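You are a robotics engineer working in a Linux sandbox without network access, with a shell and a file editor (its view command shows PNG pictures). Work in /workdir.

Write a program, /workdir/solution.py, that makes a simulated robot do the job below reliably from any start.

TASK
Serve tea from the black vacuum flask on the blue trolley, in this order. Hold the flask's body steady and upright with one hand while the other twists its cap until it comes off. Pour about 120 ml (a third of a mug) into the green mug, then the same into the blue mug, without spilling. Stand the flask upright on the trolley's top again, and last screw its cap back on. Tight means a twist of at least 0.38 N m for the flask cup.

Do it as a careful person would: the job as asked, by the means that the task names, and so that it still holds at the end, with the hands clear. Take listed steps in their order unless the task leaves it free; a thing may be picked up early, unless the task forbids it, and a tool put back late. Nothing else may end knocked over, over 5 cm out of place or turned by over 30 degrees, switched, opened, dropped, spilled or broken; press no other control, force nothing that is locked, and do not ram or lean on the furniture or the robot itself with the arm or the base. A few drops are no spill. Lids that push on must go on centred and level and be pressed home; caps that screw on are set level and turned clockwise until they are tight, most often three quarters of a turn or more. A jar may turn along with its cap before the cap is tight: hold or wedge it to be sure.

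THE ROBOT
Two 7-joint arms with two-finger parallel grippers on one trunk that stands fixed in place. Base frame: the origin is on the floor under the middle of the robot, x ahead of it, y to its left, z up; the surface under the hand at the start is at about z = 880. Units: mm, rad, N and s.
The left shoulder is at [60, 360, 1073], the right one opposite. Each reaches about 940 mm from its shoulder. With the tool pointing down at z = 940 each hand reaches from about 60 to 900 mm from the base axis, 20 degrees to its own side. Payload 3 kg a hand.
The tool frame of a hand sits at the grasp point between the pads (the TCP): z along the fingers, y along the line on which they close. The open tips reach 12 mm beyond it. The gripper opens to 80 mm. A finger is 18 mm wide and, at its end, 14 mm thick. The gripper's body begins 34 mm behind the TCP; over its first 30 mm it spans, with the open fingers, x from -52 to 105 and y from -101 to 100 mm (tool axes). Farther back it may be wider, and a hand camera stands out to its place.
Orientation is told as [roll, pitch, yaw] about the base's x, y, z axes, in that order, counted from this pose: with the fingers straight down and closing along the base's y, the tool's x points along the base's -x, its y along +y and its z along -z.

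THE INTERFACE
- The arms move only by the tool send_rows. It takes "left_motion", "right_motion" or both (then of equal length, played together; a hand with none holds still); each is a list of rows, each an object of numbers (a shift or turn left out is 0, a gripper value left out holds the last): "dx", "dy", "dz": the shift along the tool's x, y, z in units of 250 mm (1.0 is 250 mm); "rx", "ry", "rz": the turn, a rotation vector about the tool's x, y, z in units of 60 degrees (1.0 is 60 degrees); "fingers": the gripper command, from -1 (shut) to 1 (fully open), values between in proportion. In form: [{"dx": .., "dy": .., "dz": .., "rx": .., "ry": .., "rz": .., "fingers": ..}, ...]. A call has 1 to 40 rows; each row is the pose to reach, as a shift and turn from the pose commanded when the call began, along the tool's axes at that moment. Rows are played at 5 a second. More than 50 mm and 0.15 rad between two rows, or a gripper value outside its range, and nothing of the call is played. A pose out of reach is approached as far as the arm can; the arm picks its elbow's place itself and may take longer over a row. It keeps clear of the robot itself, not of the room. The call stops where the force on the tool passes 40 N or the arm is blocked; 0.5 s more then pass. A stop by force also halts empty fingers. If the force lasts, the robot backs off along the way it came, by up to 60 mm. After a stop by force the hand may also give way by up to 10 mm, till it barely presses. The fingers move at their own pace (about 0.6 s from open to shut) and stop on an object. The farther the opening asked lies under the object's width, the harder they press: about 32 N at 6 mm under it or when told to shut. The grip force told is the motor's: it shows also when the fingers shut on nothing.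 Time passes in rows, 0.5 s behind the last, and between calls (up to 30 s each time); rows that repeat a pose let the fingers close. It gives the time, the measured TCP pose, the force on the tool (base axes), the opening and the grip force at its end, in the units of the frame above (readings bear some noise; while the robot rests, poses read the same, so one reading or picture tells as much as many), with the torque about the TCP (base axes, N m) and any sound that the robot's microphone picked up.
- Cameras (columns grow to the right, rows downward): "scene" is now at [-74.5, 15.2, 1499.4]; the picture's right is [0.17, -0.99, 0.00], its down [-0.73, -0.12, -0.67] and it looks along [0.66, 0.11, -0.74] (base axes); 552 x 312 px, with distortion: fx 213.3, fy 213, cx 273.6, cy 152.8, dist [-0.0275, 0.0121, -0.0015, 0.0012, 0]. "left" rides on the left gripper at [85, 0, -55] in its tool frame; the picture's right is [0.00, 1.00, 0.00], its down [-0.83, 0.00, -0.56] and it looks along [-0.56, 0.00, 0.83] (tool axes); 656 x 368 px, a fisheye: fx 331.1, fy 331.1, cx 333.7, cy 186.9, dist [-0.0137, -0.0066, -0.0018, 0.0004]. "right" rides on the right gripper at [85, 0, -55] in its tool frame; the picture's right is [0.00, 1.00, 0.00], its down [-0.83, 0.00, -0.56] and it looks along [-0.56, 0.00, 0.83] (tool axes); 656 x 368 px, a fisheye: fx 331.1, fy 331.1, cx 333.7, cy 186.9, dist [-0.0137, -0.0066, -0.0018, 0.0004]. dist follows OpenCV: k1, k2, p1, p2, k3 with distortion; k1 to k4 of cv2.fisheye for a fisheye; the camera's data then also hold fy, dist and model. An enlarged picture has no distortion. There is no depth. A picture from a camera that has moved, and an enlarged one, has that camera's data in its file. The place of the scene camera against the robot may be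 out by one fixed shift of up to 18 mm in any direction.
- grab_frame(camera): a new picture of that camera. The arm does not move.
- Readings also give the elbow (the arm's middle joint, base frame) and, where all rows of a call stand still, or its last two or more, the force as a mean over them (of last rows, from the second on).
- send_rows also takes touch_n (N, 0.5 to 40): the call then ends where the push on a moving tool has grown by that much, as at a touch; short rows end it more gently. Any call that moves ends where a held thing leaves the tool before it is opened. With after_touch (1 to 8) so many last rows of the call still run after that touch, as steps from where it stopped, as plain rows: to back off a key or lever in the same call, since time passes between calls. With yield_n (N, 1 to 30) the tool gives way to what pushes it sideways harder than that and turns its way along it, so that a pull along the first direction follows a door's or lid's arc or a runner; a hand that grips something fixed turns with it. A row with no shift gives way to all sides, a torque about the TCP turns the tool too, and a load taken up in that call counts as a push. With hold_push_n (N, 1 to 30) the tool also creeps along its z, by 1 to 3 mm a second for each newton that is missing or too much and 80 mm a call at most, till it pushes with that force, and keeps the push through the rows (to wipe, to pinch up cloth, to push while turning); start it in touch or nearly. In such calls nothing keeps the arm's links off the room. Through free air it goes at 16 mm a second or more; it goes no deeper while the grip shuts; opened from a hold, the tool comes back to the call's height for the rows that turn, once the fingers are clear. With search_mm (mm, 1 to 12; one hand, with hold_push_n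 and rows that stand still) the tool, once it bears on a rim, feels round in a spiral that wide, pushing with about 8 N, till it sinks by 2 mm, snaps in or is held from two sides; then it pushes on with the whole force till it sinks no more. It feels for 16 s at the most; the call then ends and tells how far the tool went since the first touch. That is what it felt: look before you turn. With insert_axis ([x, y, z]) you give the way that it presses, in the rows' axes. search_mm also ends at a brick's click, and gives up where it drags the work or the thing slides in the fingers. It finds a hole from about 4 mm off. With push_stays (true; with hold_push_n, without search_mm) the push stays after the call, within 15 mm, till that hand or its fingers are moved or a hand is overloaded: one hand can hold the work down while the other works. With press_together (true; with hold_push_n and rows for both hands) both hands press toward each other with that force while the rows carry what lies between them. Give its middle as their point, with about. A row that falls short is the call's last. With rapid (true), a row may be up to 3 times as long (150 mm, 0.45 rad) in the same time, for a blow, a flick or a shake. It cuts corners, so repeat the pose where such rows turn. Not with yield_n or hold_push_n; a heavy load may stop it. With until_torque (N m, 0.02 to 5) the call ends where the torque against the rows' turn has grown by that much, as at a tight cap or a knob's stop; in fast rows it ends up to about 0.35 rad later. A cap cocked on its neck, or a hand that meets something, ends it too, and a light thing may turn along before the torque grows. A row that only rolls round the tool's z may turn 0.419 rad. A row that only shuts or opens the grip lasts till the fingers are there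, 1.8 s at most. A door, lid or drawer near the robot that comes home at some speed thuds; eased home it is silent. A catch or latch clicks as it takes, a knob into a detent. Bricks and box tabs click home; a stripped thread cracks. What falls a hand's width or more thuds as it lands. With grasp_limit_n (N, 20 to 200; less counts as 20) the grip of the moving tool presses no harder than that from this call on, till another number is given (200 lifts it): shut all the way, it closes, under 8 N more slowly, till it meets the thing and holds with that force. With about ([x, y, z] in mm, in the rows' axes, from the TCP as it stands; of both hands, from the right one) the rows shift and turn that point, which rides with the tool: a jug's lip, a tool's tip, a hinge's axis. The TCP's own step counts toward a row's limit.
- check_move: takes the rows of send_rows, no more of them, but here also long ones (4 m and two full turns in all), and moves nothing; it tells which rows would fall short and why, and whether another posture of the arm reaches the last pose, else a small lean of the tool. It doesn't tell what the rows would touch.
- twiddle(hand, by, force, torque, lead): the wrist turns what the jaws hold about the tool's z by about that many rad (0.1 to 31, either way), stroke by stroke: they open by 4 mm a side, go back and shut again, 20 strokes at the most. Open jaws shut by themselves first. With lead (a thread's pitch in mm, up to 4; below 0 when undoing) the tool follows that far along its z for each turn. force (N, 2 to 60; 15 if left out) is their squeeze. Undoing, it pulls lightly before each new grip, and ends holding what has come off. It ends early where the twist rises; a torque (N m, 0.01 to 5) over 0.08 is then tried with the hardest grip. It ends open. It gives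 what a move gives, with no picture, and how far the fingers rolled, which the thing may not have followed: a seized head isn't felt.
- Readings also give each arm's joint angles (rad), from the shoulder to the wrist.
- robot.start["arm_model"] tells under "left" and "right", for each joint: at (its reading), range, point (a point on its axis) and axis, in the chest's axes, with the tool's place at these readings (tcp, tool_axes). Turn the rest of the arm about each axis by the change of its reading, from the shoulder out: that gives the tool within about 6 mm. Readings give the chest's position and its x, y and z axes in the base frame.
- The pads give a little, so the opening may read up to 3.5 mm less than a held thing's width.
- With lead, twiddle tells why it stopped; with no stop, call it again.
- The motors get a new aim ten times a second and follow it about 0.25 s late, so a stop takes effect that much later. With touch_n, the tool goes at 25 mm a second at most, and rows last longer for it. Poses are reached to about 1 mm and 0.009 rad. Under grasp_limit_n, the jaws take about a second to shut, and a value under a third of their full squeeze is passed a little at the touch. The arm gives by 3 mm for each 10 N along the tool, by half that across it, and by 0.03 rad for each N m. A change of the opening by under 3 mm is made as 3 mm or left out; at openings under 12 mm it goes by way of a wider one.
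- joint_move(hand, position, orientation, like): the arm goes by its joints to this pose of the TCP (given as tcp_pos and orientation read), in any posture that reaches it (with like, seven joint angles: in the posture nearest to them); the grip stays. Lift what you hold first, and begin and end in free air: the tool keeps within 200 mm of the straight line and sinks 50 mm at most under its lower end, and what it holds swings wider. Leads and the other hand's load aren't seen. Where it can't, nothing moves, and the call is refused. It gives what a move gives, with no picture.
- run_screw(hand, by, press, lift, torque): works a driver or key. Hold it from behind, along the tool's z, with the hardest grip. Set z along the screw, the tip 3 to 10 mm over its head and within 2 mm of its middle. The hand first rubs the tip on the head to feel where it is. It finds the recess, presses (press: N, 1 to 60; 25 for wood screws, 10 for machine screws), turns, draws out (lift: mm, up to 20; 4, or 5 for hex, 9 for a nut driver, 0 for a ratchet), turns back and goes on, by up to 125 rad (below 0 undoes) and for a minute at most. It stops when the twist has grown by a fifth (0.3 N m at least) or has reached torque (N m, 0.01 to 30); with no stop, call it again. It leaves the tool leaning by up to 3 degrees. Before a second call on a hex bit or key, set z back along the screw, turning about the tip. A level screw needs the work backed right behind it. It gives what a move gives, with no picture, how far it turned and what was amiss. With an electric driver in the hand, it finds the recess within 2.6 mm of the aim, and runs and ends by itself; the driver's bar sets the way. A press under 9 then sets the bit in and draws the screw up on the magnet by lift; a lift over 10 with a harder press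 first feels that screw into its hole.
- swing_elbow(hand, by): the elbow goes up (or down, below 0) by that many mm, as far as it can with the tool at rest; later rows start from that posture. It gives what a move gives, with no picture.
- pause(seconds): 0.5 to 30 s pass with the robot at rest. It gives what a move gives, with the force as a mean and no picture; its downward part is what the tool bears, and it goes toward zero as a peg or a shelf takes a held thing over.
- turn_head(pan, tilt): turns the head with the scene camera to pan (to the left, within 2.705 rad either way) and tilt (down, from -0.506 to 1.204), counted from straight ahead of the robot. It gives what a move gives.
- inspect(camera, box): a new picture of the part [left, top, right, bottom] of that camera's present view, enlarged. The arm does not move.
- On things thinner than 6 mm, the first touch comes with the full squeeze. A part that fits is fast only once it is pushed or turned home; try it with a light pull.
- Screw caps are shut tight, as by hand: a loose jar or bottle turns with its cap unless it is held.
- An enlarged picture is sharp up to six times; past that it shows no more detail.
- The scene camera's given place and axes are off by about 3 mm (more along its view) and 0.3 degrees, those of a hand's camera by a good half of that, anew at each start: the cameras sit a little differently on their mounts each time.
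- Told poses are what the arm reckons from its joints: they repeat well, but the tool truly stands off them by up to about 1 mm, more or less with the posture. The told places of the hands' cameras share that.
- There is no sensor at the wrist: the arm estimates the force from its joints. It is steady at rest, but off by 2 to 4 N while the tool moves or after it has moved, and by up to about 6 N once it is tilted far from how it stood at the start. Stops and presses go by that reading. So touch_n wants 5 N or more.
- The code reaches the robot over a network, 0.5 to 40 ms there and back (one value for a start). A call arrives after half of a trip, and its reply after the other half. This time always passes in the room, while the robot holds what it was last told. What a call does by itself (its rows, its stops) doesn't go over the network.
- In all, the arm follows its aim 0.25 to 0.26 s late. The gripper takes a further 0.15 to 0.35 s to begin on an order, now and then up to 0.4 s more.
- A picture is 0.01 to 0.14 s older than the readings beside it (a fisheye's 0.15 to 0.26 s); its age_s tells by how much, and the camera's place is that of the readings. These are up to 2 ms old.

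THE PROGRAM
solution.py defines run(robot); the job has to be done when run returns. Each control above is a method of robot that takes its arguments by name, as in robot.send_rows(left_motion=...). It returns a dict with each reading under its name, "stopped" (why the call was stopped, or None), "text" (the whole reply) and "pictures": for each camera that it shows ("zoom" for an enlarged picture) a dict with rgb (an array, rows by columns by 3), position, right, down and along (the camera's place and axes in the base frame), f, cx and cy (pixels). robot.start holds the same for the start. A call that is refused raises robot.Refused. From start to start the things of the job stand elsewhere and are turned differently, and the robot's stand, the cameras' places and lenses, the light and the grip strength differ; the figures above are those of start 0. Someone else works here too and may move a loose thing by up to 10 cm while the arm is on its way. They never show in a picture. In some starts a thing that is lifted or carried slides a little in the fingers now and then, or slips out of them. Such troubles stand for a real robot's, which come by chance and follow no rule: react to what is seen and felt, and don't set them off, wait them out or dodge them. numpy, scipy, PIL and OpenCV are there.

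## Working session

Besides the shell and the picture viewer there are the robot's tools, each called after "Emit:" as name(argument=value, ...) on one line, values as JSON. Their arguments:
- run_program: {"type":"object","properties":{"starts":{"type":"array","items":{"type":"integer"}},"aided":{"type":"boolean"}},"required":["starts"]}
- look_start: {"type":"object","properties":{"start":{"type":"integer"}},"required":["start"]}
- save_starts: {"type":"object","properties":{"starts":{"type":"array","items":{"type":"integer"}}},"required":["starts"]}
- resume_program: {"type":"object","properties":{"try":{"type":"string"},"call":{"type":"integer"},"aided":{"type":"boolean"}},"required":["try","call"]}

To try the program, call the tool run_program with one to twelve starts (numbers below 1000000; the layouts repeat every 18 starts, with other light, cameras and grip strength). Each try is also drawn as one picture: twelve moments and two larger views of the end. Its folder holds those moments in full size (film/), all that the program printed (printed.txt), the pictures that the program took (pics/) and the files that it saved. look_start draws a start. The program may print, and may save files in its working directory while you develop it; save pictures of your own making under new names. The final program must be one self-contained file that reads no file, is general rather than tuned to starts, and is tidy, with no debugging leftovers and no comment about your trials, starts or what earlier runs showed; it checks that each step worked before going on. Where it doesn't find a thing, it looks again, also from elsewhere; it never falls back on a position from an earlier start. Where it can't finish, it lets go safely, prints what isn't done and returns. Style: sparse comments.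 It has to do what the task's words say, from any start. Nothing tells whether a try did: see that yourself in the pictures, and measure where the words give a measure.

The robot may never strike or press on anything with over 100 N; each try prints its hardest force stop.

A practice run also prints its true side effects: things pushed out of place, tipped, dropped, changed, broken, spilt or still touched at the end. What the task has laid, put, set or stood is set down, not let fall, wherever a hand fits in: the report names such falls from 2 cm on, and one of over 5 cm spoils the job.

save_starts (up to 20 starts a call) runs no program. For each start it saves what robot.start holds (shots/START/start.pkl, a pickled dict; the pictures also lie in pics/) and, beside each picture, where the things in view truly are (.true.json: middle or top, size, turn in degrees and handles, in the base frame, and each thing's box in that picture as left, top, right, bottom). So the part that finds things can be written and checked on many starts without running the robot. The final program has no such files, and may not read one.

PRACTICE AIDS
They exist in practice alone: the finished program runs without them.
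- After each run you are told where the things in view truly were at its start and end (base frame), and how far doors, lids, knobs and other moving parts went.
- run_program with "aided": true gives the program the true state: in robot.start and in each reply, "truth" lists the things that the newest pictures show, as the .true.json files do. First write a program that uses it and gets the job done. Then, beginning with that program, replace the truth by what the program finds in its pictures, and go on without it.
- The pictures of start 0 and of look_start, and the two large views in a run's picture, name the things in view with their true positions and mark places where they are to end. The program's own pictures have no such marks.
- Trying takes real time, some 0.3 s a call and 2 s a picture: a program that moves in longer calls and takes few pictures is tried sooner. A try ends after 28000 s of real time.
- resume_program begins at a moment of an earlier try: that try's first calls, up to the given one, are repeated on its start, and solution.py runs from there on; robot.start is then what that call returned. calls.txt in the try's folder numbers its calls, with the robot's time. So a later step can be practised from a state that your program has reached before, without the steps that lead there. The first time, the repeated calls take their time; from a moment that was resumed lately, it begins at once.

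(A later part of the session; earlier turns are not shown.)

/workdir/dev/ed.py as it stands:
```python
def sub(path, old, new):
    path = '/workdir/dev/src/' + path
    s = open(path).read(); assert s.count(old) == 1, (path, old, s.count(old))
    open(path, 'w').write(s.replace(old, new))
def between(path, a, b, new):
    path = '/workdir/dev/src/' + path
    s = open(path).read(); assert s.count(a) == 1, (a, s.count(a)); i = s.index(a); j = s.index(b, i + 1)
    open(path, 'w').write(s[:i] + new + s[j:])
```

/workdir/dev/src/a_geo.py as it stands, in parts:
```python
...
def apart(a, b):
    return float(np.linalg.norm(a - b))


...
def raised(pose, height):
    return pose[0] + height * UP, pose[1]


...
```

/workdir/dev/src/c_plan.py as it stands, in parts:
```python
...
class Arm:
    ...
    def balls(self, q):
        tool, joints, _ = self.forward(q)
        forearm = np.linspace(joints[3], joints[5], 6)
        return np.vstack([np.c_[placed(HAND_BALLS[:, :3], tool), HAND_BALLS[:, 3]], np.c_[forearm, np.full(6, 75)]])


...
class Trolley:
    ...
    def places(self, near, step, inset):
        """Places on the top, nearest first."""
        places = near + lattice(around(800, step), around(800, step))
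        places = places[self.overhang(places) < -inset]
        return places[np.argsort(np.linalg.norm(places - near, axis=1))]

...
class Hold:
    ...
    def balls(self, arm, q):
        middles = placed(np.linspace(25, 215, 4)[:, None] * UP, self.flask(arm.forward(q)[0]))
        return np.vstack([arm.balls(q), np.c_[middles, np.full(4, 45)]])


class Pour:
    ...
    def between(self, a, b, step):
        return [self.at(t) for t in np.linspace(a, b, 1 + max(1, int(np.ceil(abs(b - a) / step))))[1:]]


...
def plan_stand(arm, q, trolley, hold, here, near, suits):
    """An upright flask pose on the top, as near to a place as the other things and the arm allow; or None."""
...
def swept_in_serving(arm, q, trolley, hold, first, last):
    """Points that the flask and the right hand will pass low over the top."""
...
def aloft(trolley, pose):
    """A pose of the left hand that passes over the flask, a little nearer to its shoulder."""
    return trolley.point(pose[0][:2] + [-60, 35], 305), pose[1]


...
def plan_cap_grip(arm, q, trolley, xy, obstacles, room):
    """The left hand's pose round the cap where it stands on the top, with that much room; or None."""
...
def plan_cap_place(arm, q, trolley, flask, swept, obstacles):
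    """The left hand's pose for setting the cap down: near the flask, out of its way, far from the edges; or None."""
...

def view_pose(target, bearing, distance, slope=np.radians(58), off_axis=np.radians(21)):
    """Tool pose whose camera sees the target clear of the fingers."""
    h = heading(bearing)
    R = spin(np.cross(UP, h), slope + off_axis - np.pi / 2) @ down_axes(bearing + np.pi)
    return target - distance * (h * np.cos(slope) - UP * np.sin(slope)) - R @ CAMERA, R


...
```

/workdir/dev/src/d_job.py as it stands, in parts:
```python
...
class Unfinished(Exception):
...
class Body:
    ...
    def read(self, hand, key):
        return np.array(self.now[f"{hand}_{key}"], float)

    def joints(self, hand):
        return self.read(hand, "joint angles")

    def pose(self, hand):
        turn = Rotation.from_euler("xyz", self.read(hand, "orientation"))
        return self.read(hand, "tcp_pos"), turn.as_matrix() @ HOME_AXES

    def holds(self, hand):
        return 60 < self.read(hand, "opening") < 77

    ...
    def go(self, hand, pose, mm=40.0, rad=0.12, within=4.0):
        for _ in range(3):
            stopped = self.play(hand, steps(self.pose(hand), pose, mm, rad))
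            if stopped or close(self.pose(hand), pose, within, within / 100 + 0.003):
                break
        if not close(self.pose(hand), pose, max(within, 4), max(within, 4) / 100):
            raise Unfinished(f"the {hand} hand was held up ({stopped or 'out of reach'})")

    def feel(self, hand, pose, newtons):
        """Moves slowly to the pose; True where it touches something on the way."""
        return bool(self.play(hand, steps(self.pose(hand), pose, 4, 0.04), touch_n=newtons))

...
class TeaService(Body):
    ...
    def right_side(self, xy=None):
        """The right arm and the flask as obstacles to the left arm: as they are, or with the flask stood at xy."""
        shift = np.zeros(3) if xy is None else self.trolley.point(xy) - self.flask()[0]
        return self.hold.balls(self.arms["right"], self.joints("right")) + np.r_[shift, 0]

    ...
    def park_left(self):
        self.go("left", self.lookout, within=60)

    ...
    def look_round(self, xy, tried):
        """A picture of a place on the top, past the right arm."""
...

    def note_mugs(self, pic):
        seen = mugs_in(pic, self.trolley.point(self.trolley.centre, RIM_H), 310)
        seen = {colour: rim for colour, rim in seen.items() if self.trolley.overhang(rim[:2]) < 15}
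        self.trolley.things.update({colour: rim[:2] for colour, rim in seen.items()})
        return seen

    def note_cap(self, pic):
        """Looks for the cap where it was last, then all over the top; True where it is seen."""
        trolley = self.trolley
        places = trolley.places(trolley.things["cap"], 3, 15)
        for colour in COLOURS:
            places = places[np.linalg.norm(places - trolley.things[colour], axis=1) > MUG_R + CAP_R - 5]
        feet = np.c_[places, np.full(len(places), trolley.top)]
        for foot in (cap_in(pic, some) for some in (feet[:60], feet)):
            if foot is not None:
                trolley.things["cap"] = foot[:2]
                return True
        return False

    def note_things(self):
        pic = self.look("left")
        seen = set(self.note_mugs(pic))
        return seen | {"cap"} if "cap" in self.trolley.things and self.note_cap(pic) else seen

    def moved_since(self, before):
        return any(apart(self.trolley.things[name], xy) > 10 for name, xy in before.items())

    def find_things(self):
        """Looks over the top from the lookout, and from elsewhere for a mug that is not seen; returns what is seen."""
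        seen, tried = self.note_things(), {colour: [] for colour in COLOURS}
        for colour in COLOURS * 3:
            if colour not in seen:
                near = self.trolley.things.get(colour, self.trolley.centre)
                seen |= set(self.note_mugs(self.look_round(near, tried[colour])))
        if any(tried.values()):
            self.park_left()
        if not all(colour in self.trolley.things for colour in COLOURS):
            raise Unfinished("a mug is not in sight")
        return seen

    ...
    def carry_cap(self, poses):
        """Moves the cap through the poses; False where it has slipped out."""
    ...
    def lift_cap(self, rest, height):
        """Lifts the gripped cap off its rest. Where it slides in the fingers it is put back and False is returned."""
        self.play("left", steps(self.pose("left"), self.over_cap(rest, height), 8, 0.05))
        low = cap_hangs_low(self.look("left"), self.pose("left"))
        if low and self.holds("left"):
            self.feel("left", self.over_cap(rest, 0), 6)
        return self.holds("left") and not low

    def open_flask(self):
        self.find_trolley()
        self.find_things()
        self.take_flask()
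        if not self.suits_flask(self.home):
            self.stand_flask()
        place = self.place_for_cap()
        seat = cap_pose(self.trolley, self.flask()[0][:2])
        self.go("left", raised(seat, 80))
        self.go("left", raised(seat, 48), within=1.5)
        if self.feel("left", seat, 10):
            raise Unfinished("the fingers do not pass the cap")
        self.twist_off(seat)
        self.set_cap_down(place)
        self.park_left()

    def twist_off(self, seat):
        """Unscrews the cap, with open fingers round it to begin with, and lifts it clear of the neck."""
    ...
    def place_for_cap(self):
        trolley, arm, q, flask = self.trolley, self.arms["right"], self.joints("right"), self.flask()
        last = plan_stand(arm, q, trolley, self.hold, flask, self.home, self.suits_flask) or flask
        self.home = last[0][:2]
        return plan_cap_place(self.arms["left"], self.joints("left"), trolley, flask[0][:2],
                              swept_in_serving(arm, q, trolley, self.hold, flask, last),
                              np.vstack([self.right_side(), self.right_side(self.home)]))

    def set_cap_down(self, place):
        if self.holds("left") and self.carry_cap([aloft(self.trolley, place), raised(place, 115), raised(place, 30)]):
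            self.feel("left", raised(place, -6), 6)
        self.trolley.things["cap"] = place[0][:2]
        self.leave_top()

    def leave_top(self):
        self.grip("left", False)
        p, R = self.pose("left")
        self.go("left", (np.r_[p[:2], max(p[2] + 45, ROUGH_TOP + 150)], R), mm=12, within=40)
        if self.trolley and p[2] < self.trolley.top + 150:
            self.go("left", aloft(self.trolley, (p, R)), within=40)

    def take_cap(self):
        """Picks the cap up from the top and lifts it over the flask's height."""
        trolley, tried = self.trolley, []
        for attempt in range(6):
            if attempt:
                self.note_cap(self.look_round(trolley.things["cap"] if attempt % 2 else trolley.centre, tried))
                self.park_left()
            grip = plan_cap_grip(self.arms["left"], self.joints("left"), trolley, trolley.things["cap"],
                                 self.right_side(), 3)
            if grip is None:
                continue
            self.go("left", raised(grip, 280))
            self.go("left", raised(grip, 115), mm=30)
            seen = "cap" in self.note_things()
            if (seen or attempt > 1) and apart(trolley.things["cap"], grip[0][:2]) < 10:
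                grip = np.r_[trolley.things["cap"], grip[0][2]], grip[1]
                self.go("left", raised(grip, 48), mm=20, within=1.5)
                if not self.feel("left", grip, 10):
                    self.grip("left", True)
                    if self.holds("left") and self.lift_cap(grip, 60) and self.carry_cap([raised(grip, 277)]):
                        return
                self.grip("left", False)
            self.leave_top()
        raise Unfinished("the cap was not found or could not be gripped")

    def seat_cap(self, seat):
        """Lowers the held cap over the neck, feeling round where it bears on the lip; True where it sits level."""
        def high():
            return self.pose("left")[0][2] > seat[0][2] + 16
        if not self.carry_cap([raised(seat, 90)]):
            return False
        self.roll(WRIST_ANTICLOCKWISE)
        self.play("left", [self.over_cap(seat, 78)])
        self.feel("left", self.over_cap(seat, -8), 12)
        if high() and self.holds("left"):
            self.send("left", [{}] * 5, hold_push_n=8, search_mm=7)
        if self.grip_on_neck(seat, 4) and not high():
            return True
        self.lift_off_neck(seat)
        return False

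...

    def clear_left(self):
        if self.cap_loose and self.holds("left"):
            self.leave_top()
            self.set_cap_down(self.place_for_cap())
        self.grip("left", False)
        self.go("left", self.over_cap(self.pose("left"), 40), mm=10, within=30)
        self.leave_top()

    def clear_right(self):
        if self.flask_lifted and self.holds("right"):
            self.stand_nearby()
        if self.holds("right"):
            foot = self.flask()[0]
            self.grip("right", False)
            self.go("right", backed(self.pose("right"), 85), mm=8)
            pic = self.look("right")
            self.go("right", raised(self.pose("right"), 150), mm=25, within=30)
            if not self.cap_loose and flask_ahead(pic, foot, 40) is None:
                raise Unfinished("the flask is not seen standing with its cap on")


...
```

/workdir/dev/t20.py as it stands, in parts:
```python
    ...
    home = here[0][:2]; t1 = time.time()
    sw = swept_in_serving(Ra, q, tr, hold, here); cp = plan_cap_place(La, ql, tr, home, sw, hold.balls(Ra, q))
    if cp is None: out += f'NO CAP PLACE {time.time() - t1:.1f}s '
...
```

```bash
cd /workdir/dev; python3 - <<'EOF'
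from ed import *
between('d_job.py', '    def set_cap_down', '    def seat_cap', '''    def set_cap_down(self, place):
        if self.holds("left") and self.carry_cap([aloft(self.trolley, place), raised(place, 115), raised(place, 30)]):
            self.feel("left", raised(place, -6), 6)
            self.trolley.things["cap"] = place[0][:2]
        self.grip("left", False)
        self.leave_top()

    def leave_top(self):
        p, R = self.pose("left")
        if self.trolley and p[2] < self.trolley.top + 280:
            self.go("left", (np.r_[p[:2], max(p[2] + 45, self.trolley.top + 150)], R), mm=12, within=40)
            self.go("left", aloft(self.trolley, (p, R)), within=40)

    def take_cap(self):
        """Picks the cap up from the top and lifts it over the flask's height."""
        trolley, tried = self.trolley, []
        for attempt in range(6):
            if attempt:
                self.note_cap(self.look_round(self.last_seen("cap") if attempt % 2 else trolley.centre, tried))
                self.park_left()
            grip = "cap" in trolley.things and plan_cap_grip(
                self.arms["left"], self.joints("left"), trolley, trolley.things["cap"], self.right_side(), 0)
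            if not grip:
                continue
            self.go("left", aloft(trolley, grip))
            self.go("left", raised(grip, 115), mm=30)
            seen = "cap" in self.note_things()
            if (seen or attempt > 1) and apart(trolley.things["cap"], grip[0][:2]) < 10:
                grip = np.r_[trolley.things["cap"], grip[0][2]], grip[1]
                self.go("left", raised(grip, 48), mm=20, within=1.5)
                if not self.feel("left", grip, 10):
                    self.grip("left", True)
                    if self.lift_cap(grip, 60) and self.carry_cap([raised(grip, 115), aloft(trolley, grip)]):
                        return
                self.grip("left", False)
            self.leave_top()
        raise Unfinished("the cap was not found or could not be gripped")

''')
between('d_job.py', '    def clear_left', '    def clear_right', '''    def clear_left(self):
        if self.cap_loose and self.holds("left"):
            self.leave_top()
            place = self.place_for_cap()
            if place is None:
                raise Unfinished("there is no free place for the cap")
            self.set_cap_down(place)
        self.grip("left", False)
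        self.leave_top()

''')
sub('d_job.py', '''        self.twist_off(seat)
        self.set_cap_down(place)
''', '''        self.twist_off(seat)
        if place:
            self.set_cap_down(place)
''')
sub('d_job.py', '''        places = trolley.places(trolley.things["cap"], 3, 15)
''', '''        places = trolley.places(self.last_seen("cap"), 3, 15)
''')
sub('d_job.py', '''    def note_mugs(self, pic):
''', '''    def last_seen(self, name):
        return self.trolley.things.get(name, self.trolley.centre)

    def note_mugs(self, pic):
''')
sub('d_job.py', '''        return seen | {"cap"} if "cap" in self.trolley.things and self.note_cap(pic) else seen
''', '''        return seen | {"cap"} if self.cap_loose and not self.holds("left") and self.note_cap(pic) else seen
''')
sub('d_job.py', '''        return any(apart(self.trolley.things[name], xy) > 10 for name, xy in before.items())
''', '''        return any(apart(xy, before.get(name, np.inf)) > 10 for name, xy in self.trolley.things.items())
''')
sub('d_job.py', '''                near = self.trolley.things.get(colour, self.trolley.centre)
                seen |= set(self.note_mugs(self.look_round(near, tried[colour])))
''', '''                seen |= set(self.note_mugs(self.look_round(self.last_seen(colour), tried[colour])))
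''')
sub('c_plan.py', "off_axis=np.radians(21)", "off_axis=np.radians(17)")
s = open('t20.py').read()
s = s.replace("sw = swept_in_serving(Ra, q, tr, hold, here); cp = plan_cap_place(La, ql, tr, home, sw, hold.balls(Ra, q))",
 "last = plan_stand(Ra, q, tr, hold, here, home, suits) or here; sw = swept_in_serving(Ra, q, tr, hold, here, last); cp = plan_cap_place(La, ql, tr, home, sw, np.vstack([hold.balls(Ra, q), hold.balls(Ra, q) + np.r_[last[0] - here[0], 0]])); home = last[0][:2]")
open('t20.py', 'w').write(s)
EOF
./build.sh dev; (python3 t20.py 2 > /tmp/a.txt &  python3 t20.py 3 > /tmp/b.txt; wait);  (python3 t20.py > /tmp/c.txt &  python3 t20.py 4 > /tmp/d.txt; wait); cat /tmp/[abd].txt | grep -E "NO|False|Error|sw [0-5]?[0-9] "; cut -c1-150 /tmp/c.txt
```

```text
1435 solution.py
0 [475. -66.] az 90 CAP d 180 sw 15 edge 178 az 0 9.9s | [70. 45.] lift 9 up 17 view 40 | [110. -45.] lift 9 up 63 view 30  pick True | end (array([0., 0.]), 90) 12.3s
0 [475. -66.] az 90 CAP d 172 sw 9 edge 170 az 180 8.2s | [70. 45.] lift 9 up 17 view 40 | [ 90. -45.] lift 9 up 0 view 30  pick True | end (array([0., 0.]), 90) 9.8s
0 [475. -66.] az 90 CAP d 180 sw 48 edge 178 az 45 7.3s | [70. 45.] lift 9 up 17 view 40 | [20. 45.] lift 10 up 0 view 80  pick True | end (array([0., 0.]), 90) 9.3s
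7 [623. -39.] az 90 CAP d 201 sw 5 edge 107 az 120 3.6s | [110.  45.] lift 9 up 17 view -40 | [100. -45.] lift 9 up 0 view 40  pick True | end (array([-100., -140.]), 90) 5.9s
0 [475. -66.] az 90 CAP d 221 sw 51 edge 158 az 30 8.1s | [70. 45.] lift 9 up 17 view 40 | [20. 45.] lift 9 up 0 view 60  pick True | end (array([0., 
1 [463. -77.] az 90 CAP d 180 sw 75 edge 167 az 30 2.2s | [80. 45.] lift 9 up 17 view 40 | [40. 45.] lift 9 up 0 view 40  pick True | end (array([0., 
2 [377. -89.] az 90 CAP d 141 sw 104 edge 91 az 105 1.6s | [150. -30.] lift 9 up 92 view -40 | [150. -30.] lift 9 up 0 view -40  pick True | end (arra
3 [ 480. -142.] az 90 CAP d 253 sw 68 edge 136 az -15 1.3s | [90. 45.] lift 9 up 17 view 40 | [20. 45.] lift 9 up 0 view 80  pick True | end (array([0
4 [ 350. -212.] az 115 CAP d 255 sw 69 edge 196 az -165 1.4s | [80. 45.] lift 9 up 17 view 40 | [20. 45.] lift 9 up 0 view 60  pick True | end (array(
5 [ 396. -183.] az 105 CAP d 341 sw 104 edge 127 az 120 1.3s | [70. 45.] lift 9 up 17 view 40 | [10. 45.] lift 9 up 0 view 90  pick True | end (array(
6 [ 451. -213.] az 90 CAP d 243 sw 206 edge 135 az 105 0.7s | [50. 60.] lift 9 up 17 view 40 | [10. 75.] lift 9 up 0 view 90  pick True | end (array([
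7 [623. -39.] az 90 CAP d 300 sw 209 edge 63 az 135 2.6s | [70. 45.] lift 9 up 17 view 40 | [100. -45.] lift 9 up 0 view 40  pick True | end (array([0
8 [ 435. -159.] az 95 CAP d 204 sw 72 edge 125 az -15 1.5s | [60. 45.] lift 9 up 17 view 40 | [80. 30.] lift 10 up 0 view -30  pick True | end (array(
9 [432. -56.] az 95 CAP d 160 sw 71 edge 66 az 75 1.2s | [30. 45.] lift 9 up 17 view 40 | [10. 45.] lift 9 up 0 view 100  pick True | end (array([0., 
10 [ 538. -221.] az 90 -> [ 518. -181.] CAP d 251 sw 81 edge 82 az -165 1.4s | [60. 45.] lift 9 up 17 view 40 | [30. 45.] lift 9 up 0 view 50  pick Tr
11 [ 337. -176.] az 120 CAP d 412 sw 76 edge 130 az -15 1.9s | [70. 45.] lift 9 up 17 view 40 | [120. -45.] lift 9 up 0 view -40  pick True | end (arr
12 [ 501. -172.] az 90 CAP d 269 sw 87 edge 176 az -15 4.1s | [50. 45.] lift 9 up 17 view 40 | [ 90. -45.] lift 9 up 0 view 70  pick True | end (array
13 [ 556. -123.] az 90 CAP d 200 sw 79 edge 177 az 30 1.7s | [90. 45.] lift 9 up 17 view 40 | [100. -45.] lift 9 up 0 view 40  pick True | end (array(
14 [ 504. -115.] az 90 CAP d 283 sw 195 edge 69 az 90 1.8s | [60. 45.] lift 9 up 17 view 40 | [30. 45.] lift 9 up 0 view 50  pick True | end (array([0
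15 [ 467. -102.] az 90 CAP d 297 sw 205 edge 106 az 75 1.4s | [60. 45.] lift 9 up 17 view 40 | [30. 45.] lift 9 up 0 view 50  pick True | end (array([
16 [ 538. -232.] az 90 -> [ 498. -192.] CAP d 152 sw 54 edge 162 az 60 5.2s | [90. 45.] lift 9 up 17 view 40 | [30. 45.] lift 9 up 0 view 50  pick Tru
17 [481. -98.] az 90 CAP d 198 sw 69 edge 212 az 0 1.5s | [70. 45.] lift 9 up 17 view 40 | [100. -45.] lift 9 up 0 view 40  pick True | end (array([0.
```

Emit:
run_program(starts=[0,3,6,8], aided=true)

```text
start 0: the program ran to its end; ended at 292 s after 300 calls; force stops 0; side effects: none; picture: runs/019_start0/film.png
truly, at the start (base frame, mm): vacuum flask middle [475.0, -66.0, 1002.0], turned -3.0 degrees; enamel mug middle [492.0, 143.0, 923.0], turned -106.0 degrees; enamel mug middle [735.0, 83.0, 923.0], turned 1.0 degrees; hoist trolley top top [650.0, -20.0, 883.0], turned 90.0 degrees; flask cup middle [475.0, -66.0, 1102.0], turned -3.0 degrees
truly, at the end (base frame, mm): vacuum flask middle [475.0, -65.0, 1002.0], turned -6.0 degrees; enamel mug middle [492.0, 143.0, 923.0], turned -106.0 degrees; enamel mug middle [735.0, 83.0, 923.0], turned 1.0 degrees; hoist trolley top top [650.0, -20.0, 883.0], turned 90.0 degrees; flask cup middle [475.0, -65.0, 1102.0], turned 115.0 degrees
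The green mug: 122 ml
The blue mug: 126 ml
Cap: turned 342 degrees, tightened with 0.60 N m
Tea is served.

start 3: the program ran to its end; ended at 294 s after 304 calls; force stops 0; side effects: none; picture: runs/019_start3/film.png
truly, at the start (base frame, mm): vacuum flask middle [480.0, -142.0, 1002.0], turned -141.0 degrees; enamel mug middle [394.0, 139.0, 923.0], turned -175.0 degrees; enamel mug middle [773.0, 71.0, 923.0], turned -28.0 degrees; hoist trolley top top [650.0, 30.0, 883.0], turned 90.0 degrees; flask cup middle [480.0, -142.0, 1102.0], turned -141.0 degrees
truly, at the end (base frame, mm): vacuum flask middle [480.0, -122.0, 1002.0], turned -142.0 degrees; enamel mug middle [394.0, 139.0, 923.0], turned -175.0 degrees; enamel mug middle [773.0, 71.0, 923.0], turned -28.0 degrees; hoist trolley top top [650.0, 30.0, 883.0], turned 90.0 degrees; flask cup middle [480.0, -122.0, 1102.0], turned -24.0 degrees
The green mug: 123 ml
The blue mug: 123 ml
Cap: turned 336 degrees, tightened with 0.66 N m
Tea is served.

start 6: the program ran to its end; ended at 297 s after 304 calls; force stops 0; side effects: none; picture: runs/019_start6/film.png
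truly, at the start (base frame, mm): vacuum flask middle [451.0, -213.0, 1002.0], turned -78.0 degrees; enamel mug middle [503.0, -80.0, 923.0], turned -81.0 degrees; enamel mug middle [655.0, -189.0, 923.0], turned -123.0 degrees; hoist trolley top top [600.0, -20.0, 883.0], turned 90.0 degrees; flask cup middle [451.0, -213.0, 1102.0], turned -78.0 degrees
truly, at the end (base frame, mm): vacuum flask middle [411.0, -172.0, 1002.0], turned -92.0 degrees; enamel mug middle [503.0, -80.0, 923.0], turned -81.0 degrees; enamel mug middle [655.0, -189.0, 923.0], turned -123.0 degrees; hoist trolley top top [600.0, -20.0, 883.0], turned 90.0 degrees; flask cup middle [411.0, -172.0, 1102.0], turned 20.0 degrees
The green mug: 123 ml
The blue mug: 129 ml
Cap: turned 334 degrees, tightened with 1.06 N m
Tea is served.

start 8: the program ran to its end; ended at 285 s after 309 calls; force stops 0; side effects: none; picture: runs/019_start8/film.png
truly, at the start (base frame, mm): vacuum flask middle [435.0, -159.0, 1002.0], turned 123.0 degrees; enamel mug middle [520.0, -25.0, 923.0], turned -91.0 degrees; enamel mug middle [411.0, 124.0, 923.0], turned -94.0 degrees; hoist trolley top top [600.0, -20.0, 883.0], turned 90.0 degrees; flask cup middle [435.0, -159.0, 1102.0], turned 123.0 degrees
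truly, at the end (base frame, mm): vacuum flask middle [435.0, -160.0, 1002.0], turned 115.0 degrees; enamel mug middle [520.0, -25.0, 923.0], turned -91.0 degrees; enamel mug middle [411.0, 124.0, 923.0], turned -94.0 degrees; hoist trolley top top [600.0, -20.0, 883.0], turned 90.0 degrees; flask cup middle [435.0, -160.0, 1102.0], turned -107.0 degrees
The green mug: 119 ml
The blue mug: 121 ml
Cap: turned 295 degrees, tightened with 0.67 N m
Tea is served.
```

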